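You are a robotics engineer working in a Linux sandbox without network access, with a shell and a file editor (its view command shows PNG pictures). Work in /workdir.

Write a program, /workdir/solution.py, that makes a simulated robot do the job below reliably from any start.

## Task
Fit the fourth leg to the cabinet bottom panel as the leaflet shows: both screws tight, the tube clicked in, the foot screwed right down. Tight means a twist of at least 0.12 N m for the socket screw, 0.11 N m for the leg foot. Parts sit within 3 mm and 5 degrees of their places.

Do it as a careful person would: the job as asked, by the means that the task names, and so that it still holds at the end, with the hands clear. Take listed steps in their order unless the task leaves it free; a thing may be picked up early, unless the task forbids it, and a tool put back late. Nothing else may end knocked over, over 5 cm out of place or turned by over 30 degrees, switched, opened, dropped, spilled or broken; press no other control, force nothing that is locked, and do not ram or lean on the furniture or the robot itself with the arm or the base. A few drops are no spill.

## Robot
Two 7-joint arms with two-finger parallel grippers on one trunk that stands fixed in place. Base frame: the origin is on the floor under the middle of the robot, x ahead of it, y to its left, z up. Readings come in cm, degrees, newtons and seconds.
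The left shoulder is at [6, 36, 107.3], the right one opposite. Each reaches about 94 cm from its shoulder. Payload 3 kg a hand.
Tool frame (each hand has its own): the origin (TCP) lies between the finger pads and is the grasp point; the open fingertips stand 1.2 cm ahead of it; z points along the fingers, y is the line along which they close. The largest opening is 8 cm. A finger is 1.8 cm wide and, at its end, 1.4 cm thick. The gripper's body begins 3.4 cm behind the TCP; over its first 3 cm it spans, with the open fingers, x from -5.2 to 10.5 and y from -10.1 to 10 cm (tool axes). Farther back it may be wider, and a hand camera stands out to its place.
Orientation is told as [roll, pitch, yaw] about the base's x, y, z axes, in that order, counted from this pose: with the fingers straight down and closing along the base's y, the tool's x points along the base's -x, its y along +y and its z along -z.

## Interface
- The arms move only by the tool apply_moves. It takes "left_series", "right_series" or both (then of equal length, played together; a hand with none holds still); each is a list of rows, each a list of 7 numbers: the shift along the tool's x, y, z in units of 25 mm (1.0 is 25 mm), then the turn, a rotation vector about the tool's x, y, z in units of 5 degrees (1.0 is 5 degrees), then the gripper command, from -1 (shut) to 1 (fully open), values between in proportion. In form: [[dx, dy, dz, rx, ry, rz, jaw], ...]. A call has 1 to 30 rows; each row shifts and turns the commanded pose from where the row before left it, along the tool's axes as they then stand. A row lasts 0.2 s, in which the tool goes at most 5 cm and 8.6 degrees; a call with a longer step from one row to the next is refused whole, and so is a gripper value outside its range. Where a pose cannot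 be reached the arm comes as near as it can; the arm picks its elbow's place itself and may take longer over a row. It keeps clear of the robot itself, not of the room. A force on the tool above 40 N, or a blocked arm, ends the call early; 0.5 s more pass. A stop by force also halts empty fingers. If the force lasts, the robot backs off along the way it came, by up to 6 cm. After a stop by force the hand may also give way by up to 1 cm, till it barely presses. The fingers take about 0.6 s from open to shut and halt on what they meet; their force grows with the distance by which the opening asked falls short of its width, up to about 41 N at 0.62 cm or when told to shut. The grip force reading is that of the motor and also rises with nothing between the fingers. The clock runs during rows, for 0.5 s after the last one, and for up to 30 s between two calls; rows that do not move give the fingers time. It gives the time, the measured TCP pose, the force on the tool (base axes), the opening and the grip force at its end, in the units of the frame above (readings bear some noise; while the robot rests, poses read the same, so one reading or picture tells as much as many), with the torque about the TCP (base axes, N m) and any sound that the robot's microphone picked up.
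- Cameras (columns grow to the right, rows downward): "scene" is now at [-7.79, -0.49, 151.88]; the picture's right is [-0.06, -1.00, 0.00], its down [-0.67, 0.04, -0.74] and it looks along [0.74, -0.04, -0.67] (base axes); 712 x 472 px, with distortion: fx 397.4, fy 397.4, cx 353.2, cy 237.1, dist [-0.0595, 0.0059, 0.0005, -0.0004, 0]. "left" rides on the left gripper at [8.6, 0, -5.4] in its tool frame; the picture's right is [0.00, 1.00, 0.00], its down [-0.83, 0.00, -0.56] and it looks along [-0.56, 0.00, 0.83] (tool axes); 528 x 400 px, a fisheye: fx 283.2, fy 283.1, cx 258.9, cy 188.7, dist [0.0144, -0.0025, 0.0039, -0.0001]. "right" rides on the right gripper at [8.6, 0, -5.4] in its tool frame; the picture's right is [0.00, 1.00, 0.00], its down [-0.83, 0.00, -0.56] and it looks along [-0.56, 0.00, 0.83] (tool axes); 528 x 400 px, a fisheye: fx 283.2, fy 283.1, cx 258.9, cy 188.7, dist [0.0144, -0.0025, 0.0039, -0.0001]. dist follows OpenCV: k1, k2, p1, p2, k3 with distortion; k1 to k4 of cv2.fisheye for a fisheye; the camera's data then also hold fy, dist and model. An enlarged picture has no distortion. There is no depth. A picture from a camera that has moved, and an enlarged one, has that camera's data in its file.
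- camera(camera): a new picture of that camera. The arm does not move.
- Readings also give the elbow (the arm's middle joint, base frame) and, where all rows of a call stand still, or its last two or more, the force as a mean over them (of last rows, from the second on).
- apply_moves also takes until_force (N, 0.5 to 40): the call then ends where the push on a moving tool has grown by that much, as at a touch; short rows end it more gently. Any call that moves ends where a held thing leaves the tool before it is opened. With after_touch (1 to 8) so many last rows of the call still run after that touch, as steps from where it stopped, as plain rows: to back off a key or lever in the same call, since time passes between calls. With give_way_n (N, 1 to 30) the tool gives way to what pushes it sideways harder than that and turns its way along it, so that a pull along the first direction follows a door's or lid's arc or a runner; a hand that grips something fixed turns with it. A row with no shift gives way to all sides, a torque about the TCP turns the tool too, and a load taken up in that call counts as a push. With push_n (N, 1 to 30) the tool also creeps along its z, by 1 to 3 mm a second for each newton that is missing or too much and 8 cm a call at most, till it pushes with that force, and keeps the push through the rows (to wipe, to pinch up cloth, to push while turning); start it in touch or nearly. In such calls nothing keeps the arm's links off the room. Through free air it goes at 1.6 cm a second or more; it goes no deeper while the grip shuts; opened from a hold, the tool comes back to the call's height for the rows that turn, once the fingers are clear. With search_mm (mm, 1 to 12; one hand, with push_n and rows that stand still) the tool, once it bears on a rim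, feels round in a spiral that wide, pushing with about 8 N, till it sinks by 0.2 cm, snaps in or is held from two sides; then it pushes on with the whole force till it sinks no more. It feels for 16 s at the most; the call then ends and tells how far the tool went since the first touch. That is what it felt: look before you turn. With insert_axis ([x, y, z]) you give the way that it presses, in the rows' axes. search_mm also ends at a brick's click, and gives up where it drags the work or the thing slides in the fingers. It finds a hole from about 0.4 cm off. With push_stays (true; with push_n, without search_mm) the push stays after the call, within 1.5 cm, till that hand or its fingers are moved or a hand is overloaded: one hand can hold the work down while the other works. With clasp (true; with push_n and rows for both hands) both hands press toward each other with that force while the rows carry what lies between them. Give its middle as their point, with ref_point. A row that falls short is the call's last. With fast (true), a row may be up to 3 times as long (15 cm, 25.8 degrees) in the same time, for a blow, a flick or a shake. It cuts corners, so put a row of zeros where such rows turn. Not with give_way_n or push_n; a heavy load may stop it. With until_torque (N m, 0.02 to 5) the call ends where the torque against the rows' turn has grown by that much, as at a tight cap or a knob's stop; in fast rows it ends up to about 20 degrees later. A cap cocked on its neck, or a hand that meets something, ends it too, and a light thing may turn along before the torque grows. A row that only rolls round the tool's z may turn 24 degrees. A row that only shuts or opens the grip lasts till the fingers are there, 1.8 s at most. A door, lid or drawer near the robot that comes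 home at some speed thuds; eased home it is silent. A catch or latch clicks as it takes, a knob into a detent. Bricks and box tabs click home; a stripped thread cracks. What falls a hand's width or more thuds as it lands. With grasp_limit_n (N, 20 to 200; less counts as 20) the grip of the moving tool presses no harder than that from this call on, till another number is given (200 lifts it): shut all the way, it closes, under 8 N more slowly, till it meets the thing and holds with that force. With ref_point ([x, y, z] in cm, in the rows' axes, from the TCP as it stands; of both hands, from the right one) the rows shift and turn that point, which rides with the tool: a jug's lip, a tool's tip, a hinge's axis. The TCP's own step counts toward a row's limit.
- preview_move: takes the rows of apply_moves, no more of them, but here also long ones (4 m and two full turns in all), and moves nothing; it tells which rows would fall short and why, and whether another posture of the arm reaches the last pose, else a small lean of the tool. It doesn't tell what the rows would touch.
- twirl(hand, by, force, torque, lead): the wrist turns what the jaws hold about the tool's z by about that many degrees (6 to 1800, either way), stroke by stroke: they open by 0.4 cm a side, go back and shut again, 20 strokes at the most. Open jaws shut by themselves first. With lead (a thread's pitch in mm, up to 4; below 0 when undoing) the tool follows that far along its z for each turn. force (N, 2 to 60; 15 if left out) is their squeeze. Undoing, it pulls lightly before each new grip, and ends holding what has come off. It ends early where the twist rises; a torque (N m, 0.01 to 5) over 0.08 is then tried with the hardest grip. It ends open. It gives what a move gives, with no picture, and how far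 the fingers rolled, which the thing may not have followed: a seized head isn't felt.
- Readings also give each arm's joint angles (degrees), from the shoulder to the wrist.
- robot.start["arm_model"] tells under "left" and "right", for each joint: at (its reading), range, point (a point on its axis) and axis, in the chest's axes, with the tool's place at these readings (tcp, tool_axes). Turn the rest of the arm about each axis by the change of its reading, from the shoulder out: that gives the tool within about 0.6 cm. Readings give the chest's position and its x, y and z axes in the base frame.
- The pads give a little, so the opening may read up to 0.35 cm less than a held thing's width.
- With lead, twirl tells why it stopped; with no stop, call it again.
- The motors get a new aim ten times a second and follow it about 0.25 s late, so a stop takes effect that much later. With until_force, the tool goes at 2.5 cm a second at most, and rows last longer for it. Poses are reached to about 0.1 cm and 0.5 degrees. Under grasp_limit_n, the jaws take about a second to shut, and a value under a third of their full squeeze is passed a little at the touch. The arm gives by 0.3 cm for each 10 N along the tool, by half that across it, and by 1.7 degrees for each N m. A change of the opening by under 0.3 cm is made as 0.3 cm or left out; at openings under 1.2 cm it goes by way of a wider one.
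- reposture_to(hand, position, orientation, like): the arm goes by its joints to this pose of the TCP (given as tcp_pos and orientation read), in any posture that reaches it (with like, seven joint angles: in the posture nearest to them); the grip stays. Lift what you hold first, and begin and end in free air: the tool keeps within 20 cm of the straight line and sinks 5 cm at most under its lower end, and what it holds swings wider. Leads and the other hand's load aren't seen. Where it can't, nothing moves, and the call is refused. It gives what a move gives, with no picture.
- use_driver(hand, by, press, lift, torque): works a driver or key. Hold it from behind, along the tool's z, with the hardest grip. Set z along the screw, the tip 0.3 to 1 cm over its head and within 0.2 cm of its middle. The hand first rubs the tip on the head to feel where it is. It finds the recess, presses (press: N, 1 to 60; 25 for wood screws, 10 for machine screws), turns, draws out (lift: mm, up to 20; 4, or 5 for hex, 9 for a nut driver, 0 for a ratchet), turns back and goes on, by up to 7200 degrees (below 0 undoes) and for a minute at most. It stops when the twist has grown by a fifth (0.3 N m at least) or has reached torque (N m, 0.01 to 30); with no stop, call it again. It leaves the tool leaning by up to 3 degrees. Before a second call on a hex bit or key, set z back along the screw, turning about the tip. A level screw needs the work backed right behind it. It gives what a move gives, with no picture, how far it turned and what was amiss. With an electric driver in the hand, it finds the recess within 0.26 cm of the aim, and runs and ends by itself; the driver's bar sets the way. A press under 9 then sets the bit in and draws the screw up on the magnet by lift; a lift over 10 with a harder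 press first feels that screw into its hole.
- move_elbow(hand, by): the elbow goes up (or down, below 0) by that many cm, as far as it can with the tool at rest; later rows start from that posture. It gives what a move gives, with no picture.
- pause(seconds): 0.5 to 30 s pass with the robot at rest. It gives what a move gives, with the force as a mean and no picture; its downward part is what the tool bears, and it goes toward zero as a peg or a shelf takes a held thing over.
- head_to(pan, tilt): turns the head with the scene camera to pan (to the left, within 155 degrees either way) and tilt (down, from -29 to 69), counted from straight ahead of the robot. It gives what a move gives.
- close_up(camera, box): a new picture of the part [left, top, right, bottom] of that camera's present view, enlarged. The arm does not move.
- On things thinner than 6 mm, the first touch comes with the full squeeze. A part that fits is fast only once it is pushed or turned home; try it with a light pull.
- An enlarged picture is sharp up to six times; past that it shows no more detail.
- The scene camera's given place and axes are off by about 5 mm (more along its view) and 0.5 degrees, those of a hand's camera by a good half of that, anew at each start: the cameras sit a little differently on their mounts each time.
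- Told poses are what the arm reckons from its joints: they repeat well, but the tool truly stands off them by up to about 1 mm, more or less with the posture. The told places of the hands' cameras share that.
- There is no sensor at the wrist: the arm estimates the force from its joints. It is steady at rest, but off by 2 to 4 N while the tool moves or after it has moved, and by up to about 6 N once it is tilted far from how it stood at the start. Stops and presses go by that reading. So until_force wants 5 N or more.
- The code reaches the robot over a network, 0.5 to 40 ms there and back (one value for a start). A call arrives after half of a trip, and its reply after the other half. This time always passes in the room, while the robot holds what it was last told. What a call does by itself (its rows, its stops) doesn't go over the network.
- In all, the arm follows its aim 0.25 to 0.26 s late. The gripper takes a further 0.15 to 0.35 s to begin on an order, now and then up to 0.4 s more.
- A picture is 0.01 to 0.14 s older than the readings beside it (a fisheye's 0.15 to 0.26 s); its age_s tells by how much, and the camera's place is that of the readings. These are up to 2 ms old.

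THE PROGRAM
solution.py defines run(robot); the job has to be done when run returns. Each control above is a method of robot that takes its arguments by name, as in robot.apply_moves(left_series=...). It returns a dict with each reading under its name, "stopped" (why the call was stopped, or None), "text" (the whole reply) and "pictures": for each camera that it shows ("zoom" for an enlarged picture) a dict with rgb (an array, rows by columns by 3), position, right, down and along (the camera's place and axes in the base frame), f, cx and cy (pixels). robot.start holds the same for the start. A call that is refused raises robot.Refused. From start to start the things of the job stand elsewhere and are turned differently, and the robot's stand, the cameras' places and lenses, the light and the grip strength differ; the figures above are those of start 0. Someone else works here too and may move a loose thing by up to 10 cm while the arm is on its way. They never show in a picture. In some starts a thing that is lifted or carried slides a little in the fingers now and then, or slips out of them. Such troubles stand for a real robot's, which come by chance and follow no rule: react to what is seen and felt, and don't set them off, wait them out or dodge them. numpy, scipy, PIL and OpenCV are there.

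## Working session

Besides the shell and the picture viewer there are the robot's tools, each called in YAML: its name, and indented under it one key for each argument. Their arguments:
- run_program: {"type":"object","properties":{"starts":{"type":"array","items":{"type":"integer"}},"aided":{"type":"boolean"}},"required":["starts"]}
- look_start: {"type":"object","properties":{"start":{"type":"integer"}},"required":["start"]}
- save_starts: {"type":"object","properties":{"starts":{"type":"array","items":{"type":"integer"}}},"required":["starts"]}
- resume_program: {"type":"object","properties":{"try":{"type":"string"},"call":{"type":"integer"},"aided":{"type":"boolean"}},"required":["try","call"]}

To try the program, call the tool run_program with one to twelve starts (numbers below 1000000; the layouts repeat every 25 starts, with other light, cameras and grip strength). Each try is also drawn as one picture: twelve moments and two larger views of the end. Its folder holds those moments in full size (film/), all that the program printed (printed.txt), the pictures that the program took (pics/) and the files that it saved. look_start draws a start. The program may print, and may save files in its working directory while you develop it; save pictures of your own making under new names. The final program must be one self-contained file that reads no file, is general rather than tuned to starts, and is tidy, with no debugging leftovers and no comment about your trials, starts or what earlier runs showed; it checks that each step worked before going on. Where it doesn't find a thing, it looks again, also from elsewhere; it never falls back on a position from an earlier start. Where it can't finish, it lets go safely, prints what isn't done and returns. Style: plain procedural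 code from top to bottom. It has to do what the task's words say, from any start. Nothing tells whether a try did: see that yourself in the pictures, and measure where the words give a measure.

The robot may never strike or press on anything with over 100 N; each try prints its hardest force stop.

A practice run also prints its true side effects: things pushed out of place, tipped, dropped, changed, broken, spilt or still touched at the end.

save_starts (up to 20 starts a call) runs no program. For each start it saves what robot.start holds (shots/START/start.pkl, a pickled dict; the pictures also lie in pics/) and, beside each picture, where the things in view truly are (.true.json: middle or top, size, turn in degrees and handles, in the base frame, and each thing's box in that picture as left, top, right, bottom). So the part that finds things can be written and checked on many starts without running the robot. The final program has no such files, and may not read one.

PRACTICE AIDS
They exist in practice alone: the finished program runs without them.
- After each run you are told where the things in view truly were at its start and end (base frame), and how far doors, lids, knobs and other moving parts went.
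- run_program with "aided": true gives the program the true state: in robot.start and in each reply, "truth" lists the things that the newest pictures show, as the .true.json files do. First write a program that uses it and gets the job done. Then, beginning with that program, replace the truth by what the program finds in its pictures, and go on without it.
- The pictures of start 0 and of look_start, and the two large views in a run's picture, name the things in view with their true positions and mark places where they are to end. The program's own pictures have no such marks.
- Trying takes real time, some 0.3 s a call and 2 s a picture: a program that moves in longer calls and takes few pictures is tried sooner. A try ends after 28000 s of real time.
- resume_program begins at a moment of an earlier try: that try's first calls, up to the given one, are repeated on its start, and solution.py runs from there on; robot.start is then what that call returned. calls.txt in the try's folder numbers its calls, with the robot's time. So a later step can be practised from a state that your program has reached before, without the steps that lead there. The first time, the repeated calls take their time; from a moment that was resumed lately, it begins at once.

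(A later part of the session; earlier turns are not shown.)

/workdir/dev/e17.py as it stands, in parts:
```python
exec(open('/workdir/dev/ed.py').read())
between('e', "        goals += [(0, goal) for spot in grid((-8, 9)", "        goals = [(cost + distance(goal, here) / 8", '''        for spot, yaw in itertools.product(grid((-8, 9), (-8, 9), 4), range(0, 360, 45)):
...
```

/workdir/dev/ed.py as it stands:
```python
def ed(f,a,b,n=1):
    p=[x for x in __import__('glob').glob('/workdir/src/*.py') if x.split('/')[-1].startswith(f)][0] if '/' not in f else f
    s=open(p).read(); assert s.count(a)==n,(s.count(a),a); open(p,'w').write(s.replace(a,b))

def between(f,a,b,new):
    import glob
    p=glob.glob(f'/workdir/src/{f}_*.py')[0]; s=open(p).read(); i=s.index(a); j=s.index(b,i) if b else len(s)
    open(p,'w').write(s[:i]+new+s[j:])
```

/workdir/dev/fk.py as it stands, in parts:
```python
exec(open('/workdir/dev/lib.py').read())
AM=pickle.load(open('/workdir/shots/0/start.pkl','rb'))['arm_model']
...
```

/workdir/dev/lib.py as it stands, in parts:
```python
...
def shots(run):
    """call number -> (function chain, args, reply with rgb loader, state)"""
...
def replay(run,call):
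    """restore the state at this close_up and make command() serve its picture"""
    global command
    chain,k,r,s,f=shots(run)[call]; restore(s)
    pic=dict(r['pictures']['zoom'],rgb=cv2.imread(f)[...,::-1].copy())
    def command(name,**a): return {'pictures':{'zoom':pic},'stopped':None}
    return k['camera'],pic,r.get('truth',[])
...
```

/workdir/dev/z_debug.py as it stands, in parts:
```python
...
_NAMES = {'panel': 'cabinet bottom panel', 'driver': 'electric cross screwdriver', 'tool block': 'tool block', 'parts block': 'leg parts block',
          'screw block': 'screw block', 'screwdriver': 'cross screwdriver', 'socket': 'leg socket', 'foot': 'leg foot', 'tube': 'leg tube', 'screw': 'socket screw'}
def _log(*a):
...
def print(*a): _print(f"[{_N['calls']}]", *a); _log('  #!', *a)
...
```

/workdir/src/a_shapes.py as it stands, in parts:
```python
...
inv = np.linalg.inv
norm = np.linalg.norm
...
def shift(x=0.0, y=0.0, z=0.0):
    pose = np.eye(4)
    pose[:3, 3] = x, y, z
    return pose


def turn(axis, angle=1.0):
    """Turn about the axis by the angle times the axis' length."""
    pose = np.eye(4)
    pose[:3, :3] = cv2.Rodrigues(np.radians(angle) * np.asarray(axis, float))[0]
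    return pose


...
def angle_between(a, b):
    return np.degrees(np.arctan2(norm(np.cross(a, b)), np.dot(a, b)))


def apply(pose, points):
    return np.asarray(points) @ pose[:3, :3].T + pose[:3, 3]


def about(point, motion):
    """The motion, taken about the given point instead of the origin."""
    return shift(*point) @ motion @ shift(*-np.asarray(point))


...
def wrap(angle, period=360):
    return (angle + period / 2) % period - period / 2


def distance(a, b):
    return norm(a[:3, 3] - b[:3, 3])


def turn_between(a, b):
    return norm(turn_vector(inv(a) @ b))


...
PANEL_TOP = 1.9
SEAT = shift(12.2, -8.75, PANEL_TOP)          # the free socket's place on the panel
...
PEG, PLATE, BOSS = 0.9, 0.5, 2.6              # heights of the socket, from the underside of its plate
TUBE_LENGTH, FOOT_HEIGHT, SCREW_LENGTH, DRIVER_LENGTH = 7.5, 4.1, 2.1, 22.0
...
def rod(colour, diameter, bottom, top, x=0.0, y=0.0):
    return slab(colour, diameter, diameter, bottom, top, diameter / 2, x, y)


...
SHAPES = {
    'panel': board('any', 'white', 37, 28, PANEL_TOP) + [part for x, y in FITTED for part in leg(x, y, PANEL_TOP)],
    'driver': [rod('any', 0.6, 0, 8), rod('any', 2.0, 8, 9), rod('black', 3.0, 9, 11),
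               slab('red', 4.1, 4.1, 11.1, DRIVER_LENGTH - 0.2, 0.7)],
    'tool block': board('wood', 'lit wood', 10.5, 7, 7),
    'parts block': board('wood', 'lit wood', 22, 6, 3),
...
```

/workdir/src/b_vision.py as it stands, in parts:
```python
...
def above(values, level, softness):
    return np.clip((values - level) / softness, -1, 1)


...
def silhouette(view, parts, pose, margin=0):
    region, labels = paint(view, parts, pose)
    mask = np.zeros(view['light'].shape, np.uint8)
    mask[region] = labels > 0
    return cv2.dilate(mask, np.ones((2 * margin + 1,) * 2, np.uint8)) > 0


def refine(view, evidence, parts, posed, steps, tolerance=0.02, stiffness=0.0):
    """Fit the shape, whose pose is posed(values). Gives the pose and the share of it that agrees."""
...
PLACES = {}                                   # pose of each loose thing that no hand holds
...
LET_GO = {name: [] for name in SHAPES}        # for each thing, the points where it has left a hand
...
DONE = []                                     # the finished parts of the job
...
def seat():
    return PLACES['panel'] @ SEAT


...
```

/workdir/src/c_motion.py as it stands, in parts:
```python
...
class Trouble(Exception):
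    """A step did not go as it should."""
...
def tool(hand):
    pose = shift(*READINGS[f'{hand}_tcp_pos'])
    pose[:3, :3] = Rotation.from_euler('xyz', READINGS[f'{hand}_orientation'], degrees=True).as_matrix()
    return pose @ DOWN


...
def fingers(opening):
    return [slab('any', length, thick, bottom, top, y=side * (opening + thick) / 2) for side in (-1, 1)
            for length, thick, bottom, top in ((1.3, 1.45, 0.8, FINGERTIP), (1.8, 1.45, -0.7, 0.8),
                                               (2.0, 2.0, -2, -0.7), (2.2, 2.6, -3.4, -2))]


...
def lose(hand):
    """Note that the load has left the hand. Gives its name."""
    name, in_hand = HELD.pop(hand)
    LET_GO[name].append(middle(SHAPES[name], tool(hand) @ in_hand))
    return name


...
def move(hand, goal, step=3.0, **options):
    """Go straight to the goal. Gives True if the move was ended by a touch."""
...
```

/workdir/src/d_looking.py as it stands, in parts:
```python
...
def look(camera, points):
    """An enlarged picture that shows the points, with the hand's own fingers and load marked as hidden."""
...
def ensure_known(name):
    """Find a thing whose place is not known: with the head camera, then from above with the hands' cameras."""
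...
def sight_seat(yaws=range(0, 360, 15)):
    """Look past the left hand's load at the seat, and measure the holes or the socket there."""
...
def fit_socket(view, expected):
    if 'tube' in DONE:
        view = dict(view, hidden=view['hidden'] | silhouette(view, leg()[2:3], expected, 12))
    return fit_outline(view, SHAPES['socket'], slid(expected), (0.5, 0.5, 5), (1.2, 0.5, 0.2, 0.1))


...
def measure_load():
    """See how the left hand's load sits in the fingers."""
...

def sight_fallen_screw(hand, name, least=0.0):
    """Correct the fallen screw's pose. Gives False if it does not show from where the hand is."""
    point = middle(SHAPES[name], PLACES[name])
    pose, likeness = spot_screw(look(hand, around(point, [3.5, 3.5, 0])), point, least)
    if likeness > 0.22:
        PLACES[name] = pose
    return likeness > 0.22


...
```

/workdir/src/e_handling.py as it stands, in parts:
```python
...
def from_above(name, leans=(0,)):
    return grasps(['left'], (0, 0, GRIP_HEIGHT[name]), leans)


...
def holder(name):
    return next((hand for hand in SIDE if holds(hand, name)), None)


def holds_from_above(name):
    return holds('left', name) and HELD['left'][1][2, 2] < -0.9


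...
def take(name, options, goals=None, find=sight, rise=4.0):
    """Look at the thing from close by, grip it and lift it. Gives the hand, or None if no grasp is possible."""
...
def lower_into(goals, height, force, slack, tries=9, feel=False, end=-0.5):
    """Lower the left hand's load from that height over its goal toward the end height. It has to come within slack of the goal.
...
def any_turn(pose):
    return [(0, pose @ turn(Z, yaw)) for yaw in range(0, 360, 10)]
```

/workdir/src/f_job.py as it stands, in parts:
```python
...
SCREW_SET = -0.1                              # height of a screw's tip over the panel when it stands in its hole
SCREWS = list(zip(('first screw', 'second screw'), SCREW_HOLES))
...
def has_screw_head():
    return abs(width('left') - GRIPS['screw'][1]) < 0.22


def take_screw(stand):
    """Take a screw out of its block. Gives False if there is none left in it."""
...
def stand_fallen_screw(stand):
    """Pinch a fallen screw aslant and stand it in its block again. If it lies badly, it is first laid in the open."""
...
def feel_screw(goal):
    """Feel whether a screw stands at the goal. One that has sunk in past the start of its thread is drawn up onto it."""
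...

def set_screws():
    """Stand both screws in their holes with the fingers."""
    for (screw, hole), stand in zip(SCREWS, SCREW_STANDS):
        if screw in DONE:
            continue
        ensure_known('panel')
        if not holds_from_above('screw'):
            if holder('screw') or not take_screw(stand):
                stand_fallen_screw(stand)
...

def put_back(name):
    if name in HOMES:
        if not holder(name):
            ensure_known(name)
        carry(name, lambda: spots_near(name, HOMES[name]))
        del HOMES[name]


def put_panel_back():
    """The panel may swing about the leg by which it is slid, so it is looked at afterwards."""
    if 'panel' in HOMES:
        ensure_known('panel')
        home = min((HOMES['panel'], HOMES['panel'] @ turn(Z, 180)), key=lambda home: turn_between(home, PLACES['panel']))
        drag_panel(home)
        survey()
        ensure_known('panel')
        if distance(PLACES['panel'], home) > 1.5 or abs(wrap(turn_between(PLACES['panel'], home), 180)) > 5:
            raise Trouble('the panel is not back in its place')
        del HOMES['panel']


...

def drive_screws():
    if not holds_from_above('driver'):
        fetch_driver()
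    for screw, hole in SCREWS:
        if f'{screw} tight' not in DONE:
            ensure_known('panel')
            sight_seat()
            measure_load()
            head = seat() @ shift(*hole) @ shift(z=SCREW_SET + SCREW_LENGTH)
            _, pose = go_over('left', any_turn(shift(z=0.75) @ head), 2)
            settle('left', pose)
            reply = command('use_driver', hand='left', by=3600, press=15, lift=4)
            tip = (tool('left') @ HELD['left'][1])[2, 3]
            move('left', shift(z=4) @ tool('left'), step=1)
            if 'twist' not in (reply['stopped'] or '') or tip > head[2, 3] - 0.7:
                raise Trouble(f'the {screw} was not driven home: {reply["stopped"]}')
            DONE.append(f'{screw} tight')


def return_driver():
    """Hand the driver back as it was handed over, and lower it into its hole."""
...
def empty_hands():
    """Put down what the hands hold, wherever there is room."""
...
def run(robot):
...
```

View /workdir/my/a.png

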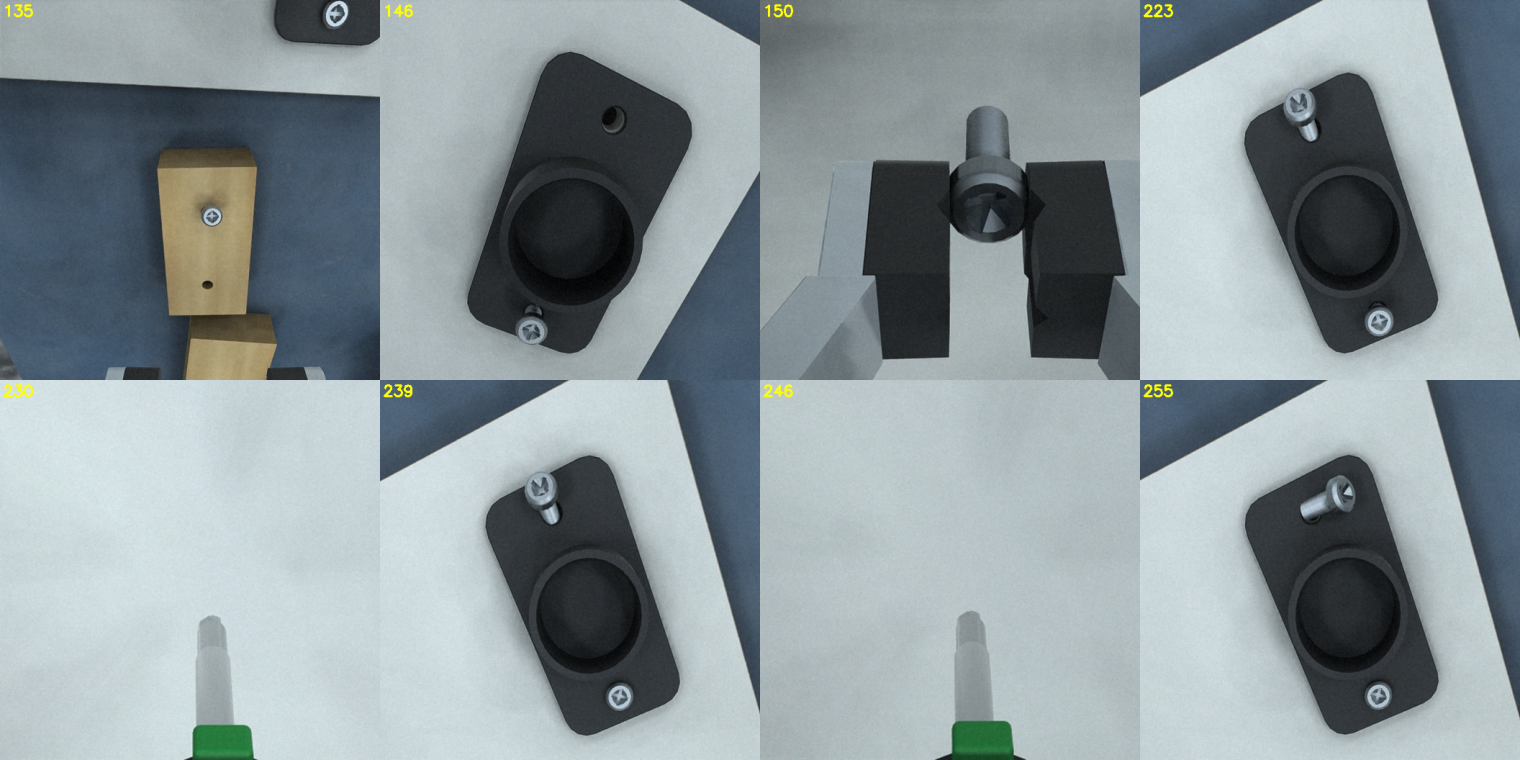

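```bash
cd /workdir; sed -n 1,215p src/a_shapes.py
```

```text
"""Fit the fourth levelling leg to the cabinet bottom panel.

The left hand assembles: socket, two screws, tube, foot. The right hand fetches what the
left one cannot reach. Things are found by fitting their shapes to the pictures.
Lengths are in cm and angles in degrees; a pose is a 4 x 4 matrix in the base frame.
"""
import contextlib
import functools
import heapq
import itertools

import cv2
import numpy as np
from scipy.optimize import least_squares, minimize
from scipy.spatial.transform import Rotation

# ---------------------------------------------------------------- poses

X, Y, Z = np.eye(3)
inv = np.linalg.inv
norm = np.linalg.norm


def unit(vector):
    return np.asarray(vector, float) / max(norm(vector), 1e-9)


def shift(x=0.0, y=0.0, z=0.0):
    pose = np.eye(4)
    pose[:3, 3] = x, y, z
    return pose


def turn(axis, angle=1.0):
    """Turn about the axis by the angle times the axis' length."""
    pose = np.eye(4)
    pose[:3, :3] = cv2.Rodrigues(np.radians(angle) * np.asarray(axis, float))[0]
    return pose


def turn_vector(pose):
    return np.degrees(Rotation.from_matrix(pose[:3, :3]).as_rotvec())


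def swing(source, target):
    """The smallest turn that takes one direction to another."""
    return turn(unit(np.cross(source, target)), angle_between(source, target))


def angle_between(a, b):
    return np.degrees(np.arctan2(norm(np.cross(a, b)), np.dot(a, b)))


def apply(pose, points):
    return np.asarray(points) @ pose[:3, :3].T + pose[:3, 3]


def about(point, motion):
    """The motion, taken about the given point instead of the origin."""
    return shift(*point) @ motion @ shift(*-np.asarray(point))


def heading(vector):
    return np.degrees(np.arctan2(vector[1], vector[0]))


def wrap(angle, period=360):
    return (angle + period / 2) % period - period / 2


def distance(a, b):
    return norm(a[:3, 3] - b[:3, 3])


def turn_between(a, b):
    return norm(turn_vector(inv(a) @ b))


def grid(x_range, y_range, step):
    return np.mgrid[x_range[0]:x_range[1]:step, y_range[0]:y_range[1]:step].reshape(2, -1).T


# ---------------------------------------------------------------- shapes

TABLE = 74.0
PANEL_TOP = 1.9
SEAT = shift(12.2, -8.75, PANEL_TOP)          # the free socket's place on the panel
FITTED = [(-12.2, -8.75), (-12.2, 8.75), (12.2, 8.75)]
PEG_HOLES = [(0, -1.2, 0), (0, 1.2, 0)]
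SCREW_HOLES = [(-3.3, 0, 0), (3.3, 0, 0)]
SCREW_STANDS = [(-2.5, 0, 2.2), (2.5, 0, 2.2)]  # where the screws' tips are in their block
PEG, PLATE, BOSS = 0.9, 0.5, 2.6              # heights of the socket, from the underside of its plate
TUBE_LENGTH, FOOT_HEIGHT, SCREW_LENGTH, DRIVER_LENGTH = 7.5, 4.1, 2.1, 22.0
THREAD_LENGTH = 1.8
TUBE_TOP = PLATE + TUBE_LENGTH                # heights of a fitted leg over the panel
LEG_HEIGHT = TUBE_TOP + FOOT_HEIGHT - THREAD_LENGTH


def slab(colour, length, width, bottom, top, corner=0.0, x=0.0, y=0.0):
    """A box with rounded upright edges, with points on its edges and points inside it."""
    middle = np.array([x, y, (bottom + top) / 2])
    half = np.array([length, width, top - bottom]) / 2
    rim = []
    for quarter, signs in enumerate(((1, 1), (-1, 1), (-1, -1), (1, -1))):
        for angle in np.linspace(0, np.pi / 2, 7 if corner else 1) + quarter * np.pi / 2:
            rim.append((half[:2] - corner) * signs + corner * np.array([np.cos(angle), np.sin(angle)]))
    edges = np.array([(*point, z) for point in rim for z in (-half[2], half[2])])
    steps = [np.linspace(-1, 1, int(min(2 + size / 1.5, 7))) * max(size - 0.25 - 0.3 * corner, 0) for size in half]
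    inner = np.unique(list(itertools.product(*steps)), axis=0)
    return dict(colour=colour, middle=middle, half=half, corner=corner, outline=edges + middle, inner=inner + middle)


def rod(colour, diameter, bottom, top, x=0.0, y=0.0):
    return slab(colour, diameter, diameter, bottom, top, diameter / 2, x, y)


def board(side, face, length, width, height):
    return [slab(side, length, width, 0, height), slab(face, length, width, height - 0.01, height)]


def leg(x=0.0, y=0.0, z=0.0):
    """Plate, boss, tube and foot of a fitted leg."""
    return [slab('black', 8.8, 4.8, z, z + PLATE, 0.8, x, y), rod('black', 4.1, z + PLATE, z + BOSS, x, y),
            rod('any', 3.4, z + BOSS, z + TUBE_TOP, x, y), rod('black', 5.1, z + LEG_HEIGHT - 1.2, z + LEG_HEIGHT, x, y)]


def foot(rim, face):
    return [rod('black', 1.6, 0, 0.2), rod('black', 2.05, 0.2, THREAD_LENGTH), rod('black', 2.9, THREAD_LENGTH, 2.9),
            rod('black', rim, 2.9, 3.75), rod('black', face, 3.75, FOOT_HEIGHT)]


# Each thing is a list of parts, stacked along its z. The socket's origin is under its
# plate, the driver's and the screw's at the tip, the foot's at the end of its stud. The tube's
# origin is its middle, and its z points to the countersunk end, which takes the foot.
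SHAPES = {
    'panel': board('any', 'white', 37, 28, PANEL_TOP) + [part for x, y in FITTED for part in leg(x, y, PANEL_TOP)],
    'driver': [rod('any', 0.6, 0, 8), rod('any', 2.0, 8, 9), rod('black', 3.0, 9, 11),
               slab('red', 4.1, 4.1, 11.1, DRIVER_LENGTH - 0.2, 0.7)],
    'tool block': board('wood', 'lit wood', 10.5, 7, 7),
    'parts block': board('wood', 'lit wood', 22, 6, 3),
    'screw block': board('wood', 'lit wood', 10, 5, 3),
    'screwdriver': [rod('any', 0.6, -15.7, -4.7), rod('orange', 2.5, -5.3, -3.3),
                    rod('orange', 2.9, 3.1, 4.7), rod('black', 3.1, -3.3, 3.1)],
    'socket': leg()[:2],
    'foot': foot(5.07, 4.92),
    'tube': [rod('grey', 3.4, -TUBE_LENGTH / 2, TUBE_LENGTH / 2)],
    'screw': [rod('steel', 0.38, 0, 0.15), rod('steel', 0.57, 0.15, 1.6),
              rod('steel', 1.05, 1.6, 1.95), rod('steel', 0.87, 1.95, SCREW_LENGTH)],
}

# From close by, the foot's outline runs over the tips of its ribs.
CLOSE_SHAPES = dict(SHAPES, foot=foot(5.26, 5.0))

# The end of the driver, with its point.
BIT = [rod('any', 0.55, 0.8, 2.5), rod('any', 0.65, 2.5, 4.0)]
BIT[0]['outline'] = np.vstack([BIT[0]['outline'], (0, 0, 0)])

# The edges, as radius and depth, that show on the tube's two ends.
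COUNTERSUNK_END = [(1.7, 0), (1.28, 0), (1.175, 0.12)]
CHAMFERED_END = [(1.6, 0), (1.175, 0)]

# The ways in which each thing rests on a level top, before it is turned about the upright and shifted.
LEVEL = np.eye(4)
STANCES = {
    'panel': [LEVEL],
    'driver': [shift(z=0.6), shift(x=-14, z=2.05) @ turn(Y, 90)],
    'tool block': [LEVEL],
    'parts block': [LEVEL],
    'screw block': [LEVEL],
    'screwdriver': [shift(z=1.45) @ turn(Y, 85.7)],
    'socket': [shift(z=0.95) @ turn(Y, 12.5), shift(z=PEG)],
    'foot': [LEVEL, shift(x=-2, z=0.85) @ turn(Y, 60), shift(x=-2, z=2.5) @ turn(Y, 90),
             shift(z=FOOT_HEIGHT) @ turn(Y, 180)],
    'tube': [shift(z=1.7) @ turn(Y, 90), shift(z=TUBE_LENGTH / 2)],
    'screw': [shift(x=-1.17, z=0.24) @ turn(Y, 80), shift(z=SCREW_LENGTH) @ turn(Y, 180)],
}


def coloured(name):
    return [part for part in SHAPES[name] if part['colour'] != 'any']


def outline(parts, pose=LEVEL):
    return apply(pose, np.vstack([part['outline'] for part in parts]))


def middle(parts, pose=LEVEL):
    points = outline(parts)
    return apply(pose, (points.min(0) + points.max(0)) / 2)


def skin(parts, step=1.7):
    """Points spread over the parts' surfaces."""
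    points = []
    for part in parts:
        half, corner = part['half'], part['corner']
        box = np.array(list(itertools.product(*[np.linspace(-size, size, int(2 * size / step) + 2) for size in half])))
        box = box[np.isclose(np.abs(box), half).any(1)]
        core = np.clip(box[:, :2], corner - half[:2], half[:2] - corner)
        beyond = box[:, :2] - core
        box[:, :2] = core + beyond * corner / np.maximum(norm(beyond, axis=1, keepdims=True), corner + 1e-9)
        points.append(box + part['middle'])
    return np.vstack(points)


def gaps(points, parts, pose):
    """Each point's distance from the parts; below zero inside them."""
    local = apply(inv(pose), points)[:, None]
    corners = np.array([part['corner'] for part in parts])
    out = np.abs(local - [part['middle'] for part in parts]) - [part['half'] for part in parts]
    x, y, z = out[..., 0] + corners, out[..., 1] + corners, out[..., 2]
    side = np.hypot(np.maximum(x, 0), np.maximum(y, 0)) + np.minimum(np.maximum(x, y), 0) - corners
    return (np.hypot(np.maximum(side, 0), np.maximum(z, 0)) + np.minimum(np.maximum(side, z), 0)).min(1)
```

```bash
cd /workdir; cat src/c_motion.py
```

```text
# ---------------------------------------------------------------- moving

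class Trouble(Exception):
    """A step did not go as it should."""


class Slip(Trouble):
    """The load has left the hand."""


class BlockEmpty(Trouble):
    """No screw stands in the screw block."""


DOWN = turn(Y, 180)                           # the tool with its fingers straight down
SIDE = {'left': 1, 'right': -1}
OTHER = {'left': 'right', 'right': 'left'}
SHOULDER = {hand: np.array([6, 36 * side, 107.3]) for hand, side in SIDE.items()}
FINGERTIP = 1.25                              # how far the fingertips stand ahead of the tool's origin
REACH = 71.0                                  # from the shoulder to the wrist, with the elbow still bent
HAND_BODY = [slab('any', 4.2, 20.4, -7, -3.4), slab('any', 6.4, 20.4, -11, -7), rod('any', 9.6, -24, -11),
             slab('any', 2.3, 3.6, -8, -4.5, x=-4.15), slab('any', 7.6, 3.2, -8.2, -4.9, x=7.4)]
READINGS = {}                                 # the robot and its latest readings
OPENING = {'left': 8.0, 'right': 8.0}         # the openings last asked for
CATCH = []                                    # what has been heard of the tube: a snap as it goes in, a pop as it comes out


def command(name, **arguments):
    robot = READINGS['robot']
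    try:
        reply = getattr(robot, name)(**arguments)
    except robot.Refused as refusal:
        raise Trouble(f'{name} was refused: {refusal}')
    READINGS.update(reply)
    CATCH.extend(sound for sound in reply.get('heard', '').split(', ') if sound in ('snap', 'pop'))
    return reply


def tube_clicked():
    return CATCH[-1:] == ['snap']


def tool(hand):
    pose = shift(*READINGS[f'{hand}_tcp_pos'])
    pose[:3, :3] = Rotation.from_euler('xyz', READINGS[f'{hand}_orientation'], degrees=True).as_matrix()
    return pose @ DOWN


def width(hand):
    return READINGS[f'{hand}_grip_width']


def pointing(position, yaw=0.0, lean=0.0, roll=0.0):
    """A tool pose. With a lean above zero the camera's side goes down; a roll lowers one finger."""
    return shift(*position) @ turn(Z, yaw) @ turn(X, roll) @ turn(Y, -lean) @ DOWN


def fingers(opening):
    return [slab('any', length, thick, bottom, top, y=side * (opening + thick) / 2) for side in (-1, 1)
            for length, thick, bottom, top in ((1.3, 1.45, 0.8, FINGERTIP), (1.8, 1.45, -0.7, 0.8),
                                               (2.0, 2.0, -2, -0.7), (2.2, 2.6, -3.4, -2))]


@functools.lru_cache(None)
def hand_skin(opening):
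    return skin(fingers(opening) + HAND_BODY)


@functools.lru_cache(None)
def thing_skin(name):
    return skin(SHAPES[name], 1.2)


def room(points, ignore=(), wary=0.0):
    """The least distance from the points to the things on the table.

    The screwdriver, which rolls at a touch, counts as nearer by wary.
    """
    least = min(3.0, BACK_EDGE - points[:, 0].max())
    for name, pose in PLACES.items():
        if name not in ignore:
            corners, extra = outline(SHAPES[name], pose), wary * (name == 'screwdriver')
            near = np.all((points > corners.min(0) - least - extra) & (points < corners.max(0) + least + extra), axis=1)
            if near.any():
                least = min(least, gaps(points[near], SHAPES[name], pose).min() - extra)
    return least


def clearance(hand, pose, opening, load=None, ignore=()):
    """The room that a hand and its load have at the pose. The table counts as a little farther off."""
    points = hand_skin(round(opening, 1))
    if load:
        points = np.vstack([points, apply(load[1], thing_skin(load[0]))])
    points = apply(pose, points)
    height = points[:, 2].min() - TABLE
    return min(room(points, ignore, 0.3), 8 * height)


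def stretch(hand, pose):
    """The distance from the shoulder to the wrist."""
    arm = pose[..., :3, 3] - 20.7 * pose[..., :3, 2] - SHOULDER[hand]
    along = np.sum(arm * pose[..., :3, 2], axis=-1)
    return np.hypot(along, np.sqrt(np.sum(arm * arm, axis=-1) - along ** 2) - 8.8)


def posture(hand, pose, wrist=-45.0):
    """The pose as position, twist and lean, and about the angle that the last joint has in it.

    Of the twists that give this pose, the one is taken that brings the last joint nearest to wrist.
    """
    tilt = swing(-Z, pose[:3, 2])
    twist = heading(-(inv(tilt) @ pose)[:3, 0])
    azimuth = heading(apply(pose, [0, 0, -20.7]) - SHOULDER[hand])
    sideways = turn_vector(tilt) @ turn(Z, azimuth)[:3, 0]
    joint = SIDE[hand] * (twist - azimuth + 0.9 * sideways)
    turns = round((wrist - joint) / 360)
    lean = apply(turn(Z, -twist), turn_vector(tilt))
    return np.r_[pose[:3, 3], twist + 360 * turns * SIDE[hand], lean[:2]], joint + 360 * turns


def present_posture(hand):
    return posture(hand, tool(hand), READINGS[f'{hand}_joint angles'][6])[0]


def posture_pose(values):
    return shift(*values[:3]) @ turn(Z, values[3]) @ turn([*values[4:], 0]) @ DOWN


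def effort(hand, pose):
    """A cost for poses near the arm's limits, infinite for those beyond them. After trouble, the wrist may go farther."""
    length = stretch(hand, pose)
    if length > REACH or angle_between(pose[:3, 2], -Z) > 63:
        return np.inf
    off = abs(posture(hand, pose)[1] + 45)
    return np.inf if off > 146 + 10 * repeats() else max(off - 115, 0) / 15 + 0.5 * max(length - REACH + 2.5, 0) ** 2


def wrist_strain(hand, pose):
    """A cost for poses that bring the wrist, which stands off the tool's axis toward the shoulder, near tall things."""
    behind = apply(pose, -20.7 * Z)
    arm = SHOULDER[hand] - behind
    wrist = behind + 8.8 * unit(arm - arm @ pose[:3, 2] * pose[:3, 2])
    return sum(6 * max(10 - gaps([wrist], SHAPES[name], PLACES[name])[0], 0) for name in ('panel', 'driver') if name in PLACES)


def repeats():
    """How often the latest trouble has come in the present step."""
    return TROUBLES.count(TROUBLES[-1]) if TROUBLES else 0


def strain(hand, poses, opening, load=None, ignore=(), needed=0.25):
    """A cost for poses that are hard to reach or have little room, infinite for impossible ones."""
    cost = max(effort(hand, pose) for pose in poses)
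    least = 3.0
    for pose in poses:
        if cost == np.inf or least < needed:
            break
        least = min(least, clearance(hand, pose, opening, load, ignore))
    return np.inf if least < needed else cost + 8 * max(1.6 - least, 0) ** 2 + wrist_strain(hand, poses[0])


def best_first(options, penalty):
    """Go through (cost, option) pairs in the order of cost plus penalty, which is reckoned only as needed."""
    heap = [(cost, number, False, option) for number, (cost, option) in enumerate(options) if cost < np.inf]
    heapq.heapify(heap)
    while heap:
        cost, number, rated, option = heapq.heappop(heap)
        if rated:
            yield cost, option
        elif (extra := penalty(option)) < np.inf:
            heapq.heappush(heap, (cost + extra, number, True, option))


def detour(hand, pose):
    """A small cost for the way from the hand's present pose."""
    if stretch(hand, pose) > REACH:
        return np.inf
    way = posture(hand, pose)[0] - present_posture(hand)
    return min(norm(way[:3]), 10) / 10 + norm(way[3:]) / 90


def rows_along(hand, poses):
    steps = [inv(start) @ end for start, end in zip([tool(hand)] + poses, poses)]
    return [[*map(float, step[:3, 3] / 2.5), *map(float, turn_vector(step) / 5), OPENING[hand] / 4 - 1]
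            for step in steps]


def lose(hand):
    """Note that the load has left the hand. Gives its name."""
    name, in_hand = HELD.pop(hand)
    LET_GO[name].append(middle(SHAPES[name], tool(hand) @ in_hand))
    return name


def follow(hand, rows, **options):
    """Play the rows. Gives the last reply; a stop that was not asked for is trouble."""
    for first in range(0, len(rows), 30):
        reply = command('apply_moves', **{f'{hand}_series': rows[first:first + 30]}, **options)
        stop = reply['stopped'] or ''
        if 'left the tool' in stop and hand in HELD:
            raise Slip(f'the {lose(hand)} slipped out of the {hand} hand')
        if stop and not options:
            raise Trouble(stop)
        if stop:
            break
    return reply


def move(hand, goal, step=3.0, **options):
    """Go straight to the goal. Gives True if the move was ended by a touch."""
    start = tool(hand)
    way, rotation = goal[:3, 3] - start[:3, 3], turn_vector(goal @ inv(start))
    count = int(max(norm(way) / step, norm(rotation) / 8)) + 1
    poses = [shift(*way * share) @ about(start[:3, 3], turn(rotation, share)) @ start
             for share in np.linspace(0, 1, count + 1)[1:]]
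    return bool(follow(hand, rows_along(hand, poses), **options)['stopped'])


def settle(hand, goal):
    """Go to the goal, and correct what the arm's readings show to be left."""
    for _ in range(3):
        move(hand, goal)
        if distance(tool(hand), goal) < 0.1 and turn_between(tool(hand), goal) < 0.6:
            return
    if distance(tool(hand), goal) > 0.3:
        raise Trouble(f'the {hand} hand does not reach its aim')


def touch_down(hand, depth):
    """Lower the tool by that depth at the most, till it touches. Gives its pose there."""
    goal = shift(z=-depth) @ tool(hand)
    for step in (0.3, 0.1):
        move(hand, goal, step=step, until_force=9)
    return tool(hand)


def set_opening(hand, opening, **options):
    OPENING[hand] = opening
    return follow(hand, [[0, 0, 0, 0, 0, 0, opening / 4 - 1]], **options)


def route(hand, goal, rises, aside):
    """Poses on a way to the goal that stays within reach. Over its two ends it rises by the given heights, at first aslant."""
    start, end = present_posture(hand), posture(hand, goal)[0]
    corners = [start, start + np.r_[aside, rises[0], 0, 0, 0], end + np.r_[0, 0, rises[1], 0, 0, 0], end]
    limit = max(REACH, stretch(hand, tool(hand)))
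    poses = []
    for first, last in zip(corners, corners[1:]):
        way = last - first
        count = int(np.ceil(max(norm(way[:3]) / 4.2, norm(way[3:]) / 8)))
        for values in np.linspace(first, last, count + 1)[1:]:
            pose = posture_pose(values)
            inward = unit((SHOULDER[hand] - values[:3]) * [1, 1, 0])
            poses.append(shift(*inward * 1.1 * max(stretch(hand, pose) - limit, 0)) @ pose)
    return poses or [goal]


def within_reach(hand, poses):
    every = len(poses) // 28 + 1
    chosen = poses[every - 1:-2:every] + poses[-2:]
    reply = command('preview_move', **{f'{hand}_series': rows_along(hand, chosen)})
    return f'{hand} hand would fall short' not in reply


def travel(hand, goal, then=()):
    """Go to the goal over or past everything, if the arm can go on from there to the further poses.

    Gives False, without having moved, if there is no such way.
    """
    opening, load = max(OPENING[hand], width(hand)), HELD.get(hand)
    other = OTHER[hand]
    blocking = [(fingers(width(other)) + HAND_BODY, tool(other))]
    if other in HELD:
        blocking.append((SHAPES[HELD[other][0]], tool(other) @ HELD[other][1]))

    def free(pose):
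        points = apply(pose, hand_skin(round(opening, 1)))
        return min([clearance(hand, pose, opening, load)]
                   + [gaps(points, *thing).min() for thing in blocking if distance(pose, tool(other)) < 45])

    def clear(pose, margin):
        near_ends = [least - 0.3 + 0.15 * norm((pose - end)[:2, 3]) for end, least in ends]
        return free(pose) > min(margin, *near_ends)

    ends = [(pose, free(pose)) for pose in (tool(hand), goal)]
    # A load is kept as low as may be, in case it falls.
    heights = np.array([end[2, 3] for end, _ in ends])
    sloping = [(lift, lift) for lift in ((0, 2, 4) if load else (0,))]
    level = [heights.max() + lift - heights for lift in (0, 3, 6, 10, 14, 19, 25)]
    ways = list(itertools.product((2.0, 0.7), sloping + level, [(0, 0)]))
    ways += [(0.7, level[4], aside) for aside in ((-5, 0), (5, 0), (0, -5), (0, 5))]
    previews = 0
    for margin, rises, aside in ways:
        poses = route(hand, goal, rises, aside)
        # At its ends the hand may be close about something, so the way is checked more finely there.
        by_ends = [shift(*(next_pose - end)[:3, 3] * share) @ end for share in (0.25, 0.6)
                   for (end, _), next_pose in zip(ends, (poses[0], poses[-2:][0]))]
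        if previews < 2 and all(clear(pose, margin) for pose in by_ends + poses):
            previews += 1
            if within_reach(hand, poses + list(then)):
                follow(hand, rows_along(hand, poses))
                if distance(tool(hand), goal) > 1 or turn_between(tool(hand), goal) > 3:
                    move(hand, goal)
                return True
    return False


def go(hand, goal):
    if not travel(hand, goal):
        raise Trouble(f'the {hand} hand finds no way')


def reposture(hand, pose, like):
    """Go to the pose by the joints, through free air, into the posture that is most like the given one."""
    orientation = Rotation.from_matrix((pose @ DOWN)[:3, :3]).as_euler('xyz', degrees=True)
    command('reposture_to', hand=hand, position=pose[:3, 3].tolist(), orientation=orientation.tolist(), like=like)


def park(hand):
    """Take the hand to the side, with its elbow up, out of the other arm's way and out of the head camera's view.

    A load is kept over the table.
    """
    spot = np.array([40, 55 * SIDE[hand], 104])
    if hand in HELD:
        name, in_hand = HELD[hand]
        drop = tool(hand)[2, 3] - outline(SHAPES[name], tool(hand) @ in_hand)[:, 2].min()
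        spot = np.array([EDGES['near'] + 12, np.clip(spot[1], EDGES['right'] + 12, EDGES['left'] - 12), TABLE + 17 + drop])
    if norm(tool(hand)[:3, 3] - spot) > 3:
        _, _, _, twist, *lean = present_posture(hand)
        twist = np.clip(twist * SIDE[hand], -110, 90) * SIDE[hand]
        pose = posture_pose([*spot, twist, *(lean if hand in HELD else (0, 0))])
        arrived = travel(hand, pose)
        if not arrived:
            move(hand, shift(z=max(spot[2] + 6 - tool(hand)[2, 3], 0)) @ tool(hand))
        joints = READINGS[f'{hand}_joint angles']
        crooked = max(abs(joints[2]), abs(joints[4])) > 50 or READINGS[f'{hand}_elbow'][1] * SIDE[hand] < 30
        if not arrived or crooked and hand not in HELD:
            reposture(hand, pose, [30 * SIDE[hand], -15, 0, 140, 0, 25, posture(hand, pose)[1]])
```

```bash
cd /workdir; cat > /tmp/s.py <<'E'
exec(open('/workdir/dev/lib.py').read())
def screw_in_hole(view, hole):
    plate = silhouette(view, SHAPES['socket'][:1], seat()) & ~view['hidden']
    evidence = {'steel': above(view['light'], np.median(view['light'][plate]) + 0.45, 0.2) * plate}
    upright = seat() @ shift(*hole) @ shift(z=SCREW_SET)
    fits = [refine(view, evidence, SHAPES['screw'][1:], lambda values: upright @ shift(*values[:2])
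                   @ about(0.4 * Z, turn([*values[2:] + lean, 0])), (0.04, 0.04, 10, 10), stiffness=0.02)
            for lean in ((0, 0), (25, 0), (-25, 0), (0, 25), (0, -25))]
    return max(fits, key=lambda fit: fit[1]), fits[0]
from multiprocessing import Pool
def job(run):
    out=[]
    try: S=shots(run)
    except Exception as e: return []
    for c in S:
        if S[c][0].endswith('sight_seat>look') and ('set_screws' in S[c][0] or 'drive_screws' in S[c][0]):
            cam,pic,truth=replay(run,c)
            view=look('left',np.array([seat()[:3,3]]))
            pose,share=fit_socket(view,seat()); PLACES['panel']=pose@inv(SEAT)
            for nm,hole in SCREWS:
                if nm+' tight' in DONE: continue
                (p,sh),(p0,sh0)=screw_in_hole(view,hole)
                h=apply(seat(),hole)
                t=[(t['tilt'],t['centre'][2]) for t in truth if t['name']=='socket screw' and norm(t['centre']-h)<2]
                out.append((run[-12:],c,nm in DONE,angle_between(p[:3,2],Z),sh,angle_between(p0[:3,2],Z),sh0,t))
    return out
runs=sorted(glob.glob('/workdir/runs/06[2789]_start*'))
with Pool(8) as P: R=sum(P.map(job,runs),[])
pickle.dump(R,open('/tmp/R.pkl','wb'))
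d=np.array([r[3:7] for r in R if r[2] and r[7] and r[7][0][0]<5]); print(len(d),np.percentile(d,[0,1,10,50,90,99,100],axis=0))
e=np.array([r[3:7] for r in R if not r[2]]); print(len(e),np.percentile(e,[0,1,10,50,90,99,100],axis=0))
for r in R:
    if r[2] and (not r[7] or r[7][0][0]>=5 or r[3]>8 or r[4]<0.5): print(r)
E
nproc; time python3 /tmp/s.py
```

```text
2
146 [[0.05 0.36 0.08 0.35]
 [0.09 0.39 0.09 0.38]
 [0.6  0.66 0.4  0.64]
 [1.41 0.77 1.62 0.75]
 [2.73 0.94 3.66 0.94]
 [6.2  0.96 7.31 0.96]
 [7.8  0.97 7.93 0.97]]
118 [[ 0.27 -0.99  0.27 -1.  ]
 [ 0.89 -0.98  0.89 -1.  ]
 [ 2.72 -0.94  2.29 -0.99]
 [37.54 -0.53 11.91 -0.92]
 [45.01 -0.49 21.02 -0.61]
 [46.26 -0.48 22.11 -0.59]
 [46.36 -0.47 22.53 -0.58]]
('062_start177', 142, True, np.float64(1.1002851958074154), 0.44141477569294807, np.float64(5.230260416717891), 0.42455620752586115, [(0, 76.9)])
('062_start184', 232, True, np.float64(6.49086194654161), 0.38098483364352304, np.float64(7.9279038422392345), 0.3760236059181421, [(0, 76.9)])
('062_start190', 146, True, np.float64(4.233230242141358), 0.45197112660948, np.float64(5.446212235392638), 0.4260679410910168, [(0, 76.9)])
('062_start191', 161, True, np.float64(1.9475614953347358), 0.4350812293000436, np.float64(4.629992257818132), 0.4284975426135052, [(0, 76.9)])
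('67_start1002', 145, True, np.float64(1.278817523930879), 0.46588470241575863, np.float64(4.568350406649344), 0.45094038096381045, [(0, 76.9)])
('067_start215', 265, True, np.float64(2.6550883483393877), 0.40278416768734127, np.float64(7.10347521842106), 0.3938875766193768, [(0, 76.9)])
('067_start216', 158, True, np.float64(1.3175545582969925), 0.4471630619077259, np.float64(6.072295340502248), 0.4311433823724056, [(0, 76.9)])
('068_start227', 156, True, np.float64(7.803450043518211), 0.4164655302453229, np.float64(7.484466861979112), 0.4151483149284479, [(0, 76.9)])
('069_start227', 257, True, np.float64(5.323430147746167), 0.4617191263207807, np.float64(5.71733976074263), 0.4509577215136633, [(0, 76.9)])
('069_start234', 146, True, np.float64(5.8409465404734995), 0.35886673184495477, np.float64(6.863128849694334), 0.35126612968501786, [(0, 76.9)])
('069_start234', 223, True, np.float64(36.55982409938372), 0.5535914620899018, np.float64(30.513541159067305), 0.5534280261394964, [(31, 76.8)])
('069_start234', 239, True, np.float64(29.798485415014422), 0.557727010924456, np.float64(32.56983568160253), 0.5482262797936232, [(30, 76.8)])
('069_start234', 255, True, np.float64(47.7804371781929), 0.5181109874054443, np.float64(47.7804371781929), 0.5181109874054443, [(48, 76.9)])
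('069_start234', 274, True, np.float64(47.18313672616987), -0.6736641633625372, np.float64(1.6890406870185506), -0.964683835067624, [])
('069_start234', 295, True, np.float64(39.24478113816277), -0.6769759450171822, np.float64(10.245056515769262), -1.0, [])
('069_start234', 302, True, np.float64(43.06914268452473), -0.7284973805891599, np.float64(4.4042441860791035), -1.0, [])
('069_start234', 309, True, np.float64(44.346993867141066), -0.710934164571849, np.float64(5.231942139677635), -0.9894175074317239, [])
('069_start234', 316, True, np.float64(43.23978719682534), -0.731562118227296, np.float64(4.880258701643444), -0.9883547870435899, [])
real	0m29.046s
user	0m54.283s
sys	0m0.631s
```

```bash
cd /workdir; python3 - <<'E'
exec(open('/workdir/dev/ed.py').read())
ed('d','''def sight_fallen_screw(hand, name, least=0.0):''','''def screw_in_hole(view, hole):
    """The pose of the screw in this hole of the socket, or None if there is none. Its steel shows against the black plate."""
    plate = silhouette(view, SHAPES['socket'][:1], seat()) & ~view['hidden']
    evidence = {'steel': above(view['light'], np.median(view['light'][plate]) + 0.45, 0.2) * plate}
    pose, share = refine(view, evidence, SHAPES['screw'][1:], lambda values: set_screw_pose(hole) @ shift(*values[:2])
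                         @ about(0.4 * Z, turn([*values[2:], 0])), (0.04, 0.04, 10, 10), stiffness=0.01)
    return pose if share > 0 else None


def sight_fallen_screw(hand, name, least=0.0):''')
E
grep -n "def seat" -A8 src/*.py | head -30; grep -n "SCREW_SET" src/*.py; sed -n 260,300p src/b_vision.py
```

```text
src/b_vision.py:347:def seat():
src/b_vision.py-348-    return PLACES['panel'] @ SEAT
src/b_vision.py-349-
src/b_vision.py-350-
src/b_vision.py-351-def upright(name):
src/b_vision.py-352-    return PLACES[name][2, 2] > 0.7
src/b_vision.py-353-
src/b_vision.py-354-
src/b_vision.py-355-def on_table(points, margin):
--
src/f_job.py:21:def seat_strain(panel):
src/f_job.py-22-    """How far the left arm is from its limit when it works upright at the seat."""
src/f_job.py-23-    points = apply(panel @ SEAT, [(x, 0, z) for x in (-3.3, 3.3) for z in (2, 24)])
src/f_job.py-24-    return max(stretch('left', pointing(point)) for point in points) - REACH
src/f_job.py-25-
src/f_job.py-26-
src/f_job.py-27-def sweep(goal):
src/f_job.py-28-    """The panel's poses on a straight way to the goal."""
src/f_job.py-29-    way = goal[:3, 3] - PLACES['panel'][:3, 3]
--
src/f_job.py:84:def seat_socket():
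src/f_job.py-85-    def goals():
src/f_job.py-86-        return [(0, seat()), (0, seat() @ turn(Z, 180))]
src/f_job.py-87-
src/f_job.py-88-    ensure_known('panel')
src/f_job.py-89-    if not holds('left', 'socket'):
src/f_job.py-90-        fetch('socket', from_above('socket', (0, 12, -12, 24, -24)), goals())
src/f_job.py-91-    sight_seat()
src/f_job.py-92-    measure_load()
src/f_job.py:3:SCREW_SET = -0.1                              # height of a screw's tip over the panel when it stands in its hole
src/f_job.py:193:        goal = seat() @ shift(*hole) @ shift(z=SCREW_SET)
src/f_job.py:195:            lower_into(any_turn(goal), PLATE - SCREW_SET + 0.3, 5, 0.28)
src/f_job.py:205:        SHAPES['panel'].append(rod('any', 1.1, PANEL_TOP, PANEL_TOP + SCREW_SET + SCREW_LENGTH, *apply(SEAT, hole)[:2]))
src/f_job.py:275:            head = seat() @ shift(*hole) @ shift(z=SCREW_SET + SCREW_LENGTH)
def fit_tube_end(view, end, rings):
    """Lay the tube's flanks and the rings (radius, depth) of one end on the picture's edges. Gives their mean contrast."""
    eye = apply(inv(end), view['pose'][:3, 3])
    facing = np.arctan2(eye[1], eye[0])
    points, ways = [], []
    for (radius, depth), angle in itertools.product(rings, np.radians(np.arange(0, 360, 6))):
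        if not depth or np.cos(angle) < -0.3:
            points.append([radius * np.cos(facing + angle), radius * np.sin(facing + angle), -depth])
            ways.append([-np.sin(facing + angle), np.cos(facing + angle), 0])
    for side, depth in itertools.product((-1, 1), np.arange(0.3, 2.3, 0.07)):
        angle = facing + side * np.arccos(min(1.7 / norm(eye[:2]), 1))
        points.append([1.7 * np.cos(angle), 1.7 * np.sin(angle), -depth])
        ways.append(Z)
    along = project(view, apply(end, np.add(points, 0.01 * np.array(ways)))) - project(view, apply(end, points))
    normals = along[:, ::-1] * [1, -1] / norm(along, axis=1, keepdims=True)
    scale = pixels_per_cm(view, end[:3, 3])

    def contrast(images, pixels, reach):
        light, warm = (sample(image, pixels + reach * normals) - sample(image, pixels - reach * normals) for image in images)
        return np.tanh(np.hypot(light, 2 * warm) / 0.15).mean(-1)

    def pixels(values):
        return project(view, apply(shift(*view['pose'][:3, :3] @ values[:3]) @ end @ turn([*values[3:], 0], 10), points))

    values, best = np.zeros(5), 0.0
    for reach in (0.06, 0.035, 0.02):
        images = [cv2.GaussianBlur(view[key], (0, 0), 0.6 * reach * scale) for key in ('light', 'warm')]
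        if not best:
            shifts = grid((-1.3, 1.3), (-1.3, 1.3), 0.04)
            values[:2] = shifts[contrast(images, pixels(values) + scale * shifts[:, None], reach * scale).argmax()]
        simplex = values + reach * np.vstack([np.zeros(5), np.diag([1, 1, 6, 3, 3])])
        fit = minimize(lambda values: -contrast(images, pixels(values), reach * scale), values,
                       method='Nelder-Mead', options=dict(initial_simplex=simplex, xatol=0.003, fatol=1.0))
        values, best = fit.x, -fit.fun
    return best


def round_spots(view, point):
    """The middles and diameters of the round dark spots on the light, level top that the point lies on."""
    size = int(1.8 * pixels_per_cm(view, point)) | 1
    white = cv2.morphologyEx(view['grey'], cv2.MORPH_CLOSE, np.ones((size, size), np.uint8))
```

```bash
cd /workdir; python3 - <<'E'
exec(open('/workdir/dev/ed.py').read())
ed('f','''SCREW_SET = -0.1                              # height of a screw's tip over the panel when it stands in its hole
''','')
ed('a','''SCREW_STANDS = [''','''SCREW_SET = -0.1                              # height of a screw's tip over the panel when it stands in its hole
SCREW_STANDS = [''')
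ed('b','''def upright(name):''','''def standing_screw(hole):
    return seat() @ shift(*hole) @ shift(z=SCREW_SET)


def upright(name):''')
ed('d','set_screw_pose(hole)','standing_screw(hole)')
between('f','def set_screws():','def put_back(name):','''def screw_stands(hole):
    """Look if a screw stands upright in the hole. One that leans there has not met the thread, and is drawn out."""
    pose = screw_in_hole(sight_seat(), hole)
    if pose is None or angle_between(pose[:3, 2], Z) < 13:
        return pose is not None
    PLACES['screw'] = pose
    if not take('screw', from_above('screw'), find=None, rise=0):
        del PLACES['screw']
        raise Trouble('the left hand cannot take the screw that leans in its hole')
    move('left', tool('left') @ shift(z=-4), step=0.8)
    return False


def put_screw(hole, stand):
    """Bring a screw to the hole. Gives True if it is then felt there."""
    if not holds_from_above('screw'):
        if holder('screw') or not take_screw(stand):
            stand_fallen_screw(stand)
            if not take_screw(stand):
                raise Trouble('the screw did not stay in its block')
    if not has_screw_head():
        empty_hands()
        raise Trouble('the screw was not held by its head')
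    sight_seat()
    measure_load()
    goal = standing_screw(hole)
    try:
        lower_into(any_turn(goal), PLATE - SCREW_SET + 0.3, 5, 0.28)
        lose('left')
    except Slip:
        # A screw that slips out right over its hole may be in it all the same.
        if distance(tool('left'), goal) > 4:
            raise
    return feel_screw(goal)


def set_screws():
    """Stand both screws in their holes with the fingers."""
    for (screw, hole), stand in zip(SCREWS, SCREW_STANDS):
        if screw not in DONE:
            ensure_known('panel')
            there = LET_GO['screw'] and not holder('screw') and screw_stands(hole)
            if not (there or put_screw(hole, stand) and screw_stands(hole)):
                raise Trouble(f'the {screw} does not stand in its hole')
            LET_GO['screw'].pop()
            DONE.append(screw)
            SHAPES['panel'].append(rod('any', 1.1, PANEL_TOP, PANEL_TOP + SCREW_SET + SCREW_LENGTH, *apply(SEAT, hole)[:2]))


''')
ed('f','''def drive_screws():
    if not holds_from_above('driver'):''','''def drive_screws():
    if not all(screw in DONE for screw, _ in SCREWS):
        return_driver()
        set_screws()
        put_back('screw block')
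    if not holds_from_above('driver'):''')
ed('f','''            sight_seat()
            measure_load()
            head = seat() @ shift(*hole) @ shift(z=SCREW_SET + SCREW_LENGTH)
''','''            seen = screw_in_hole(sight_seat(), hole)
            if seen is None or angle_between(seen[:3, 2], Z) > 22:
                DONE.remove(screw)
                LET_GO['screw'].append(apply(seat(), hole))
                raise Trouble(f'the {screw} no longer stands in its hole')
            measure_load()
            head = standing_screw(hole) @ shift(z=SCREW_LENGTH)
''')
ed('f','''if distance(PLACES['panel'], home) > 1.5 or abs(wrap(turn_between(PLACES['panel'], home), 180)) > 5:''','''if distance(PLACES['panel'], home) > 3 or abs(wrap(turn_between(PLACES['panel'], home), 180)) > 12:''')
E
cat > /tmp/s.py <<'E'
exec(open('/workdir/dev/lib.py').read())
from multiprocessing import Pool
def job(run):
    out=[]
    try: S=shots(run)
    except Exception as e: return []
    for c in S:
        if S[c][0].endswith('sight_seat>look') and ('set_screws' in S[c][0] or 'drive_screws' in S[c][0]):
            cam,pic,truth=replay(run,c)
            view=look('left',np.array([seat()[:3,3]]))
            pose,share=fit_socket(view,seat()); PLACES['panel']=pose@inv(SEAT)
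            for nm,hole in SCREWS:
                p=screw_in_hole(view,hole)
                out.append((run[-12:],c,(nm in DONE)+(nm+' tight' in DONE),-1 if p is None else angle_between(p[:3,2],Z)))
    return out
runs=sorted(glob.glob('/workdir/runs/06[278]_start*'))
with Pool(2) as P: R=sum(P.map(job,runs),[])
for k in range(3): d=[r[3] for r in R if r[2]==k]; print(k,len(d),np.percentile(d,[0,1,10,50,90,99,100]))
E
python3 /tmp/s.py; cat dev/mkstate.py; ls runs/069_start234/state*
```

```text
0 112 [-1. -1. -1. -1. -1. -1. -1.]
1 140 [0.06 0.16 0.41 1.44 3.66 7.04 7.21]
2 34 [0.11 0.15 0.78 2.92 7.75 9.44 9.66]
"""mkstate.py run call stepindex -> state file at the last close_up at or before call"""
import sys,pickle,glob
run=glob.glob('/workdir/runs/'+sys.argv[1].replace('/','_start'))[0]
n,s=[(x[0],x[4]) for x in pickle.load(open(run+'/replies.pkl','rb')) if x[4] and x[0]<=int(sys.argv[2])][-1]
f=f'{run}/state_{n}_{sys.argv[3]}.pkl'; open(f,'wb').write(s); print(f)
runs/069_start234/state_11_1.pkl
runs/069_start234/state_166_5.pkl
runs/069_start234/state_183_6.pkl
runs/069_start234/state_2_0.pkl
runs/069_start234/state_316_7.pkl
runs/069_start234/state_353_11.pkl
runs/069_start234/state_353_12.pkl
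runs/069_start234/state_43_2.pkl
runs/069_start234/state_485_13.pkl
runs/069_start234/state_59_3.pkl
runs/069_start234/state_83_4.pkl
```

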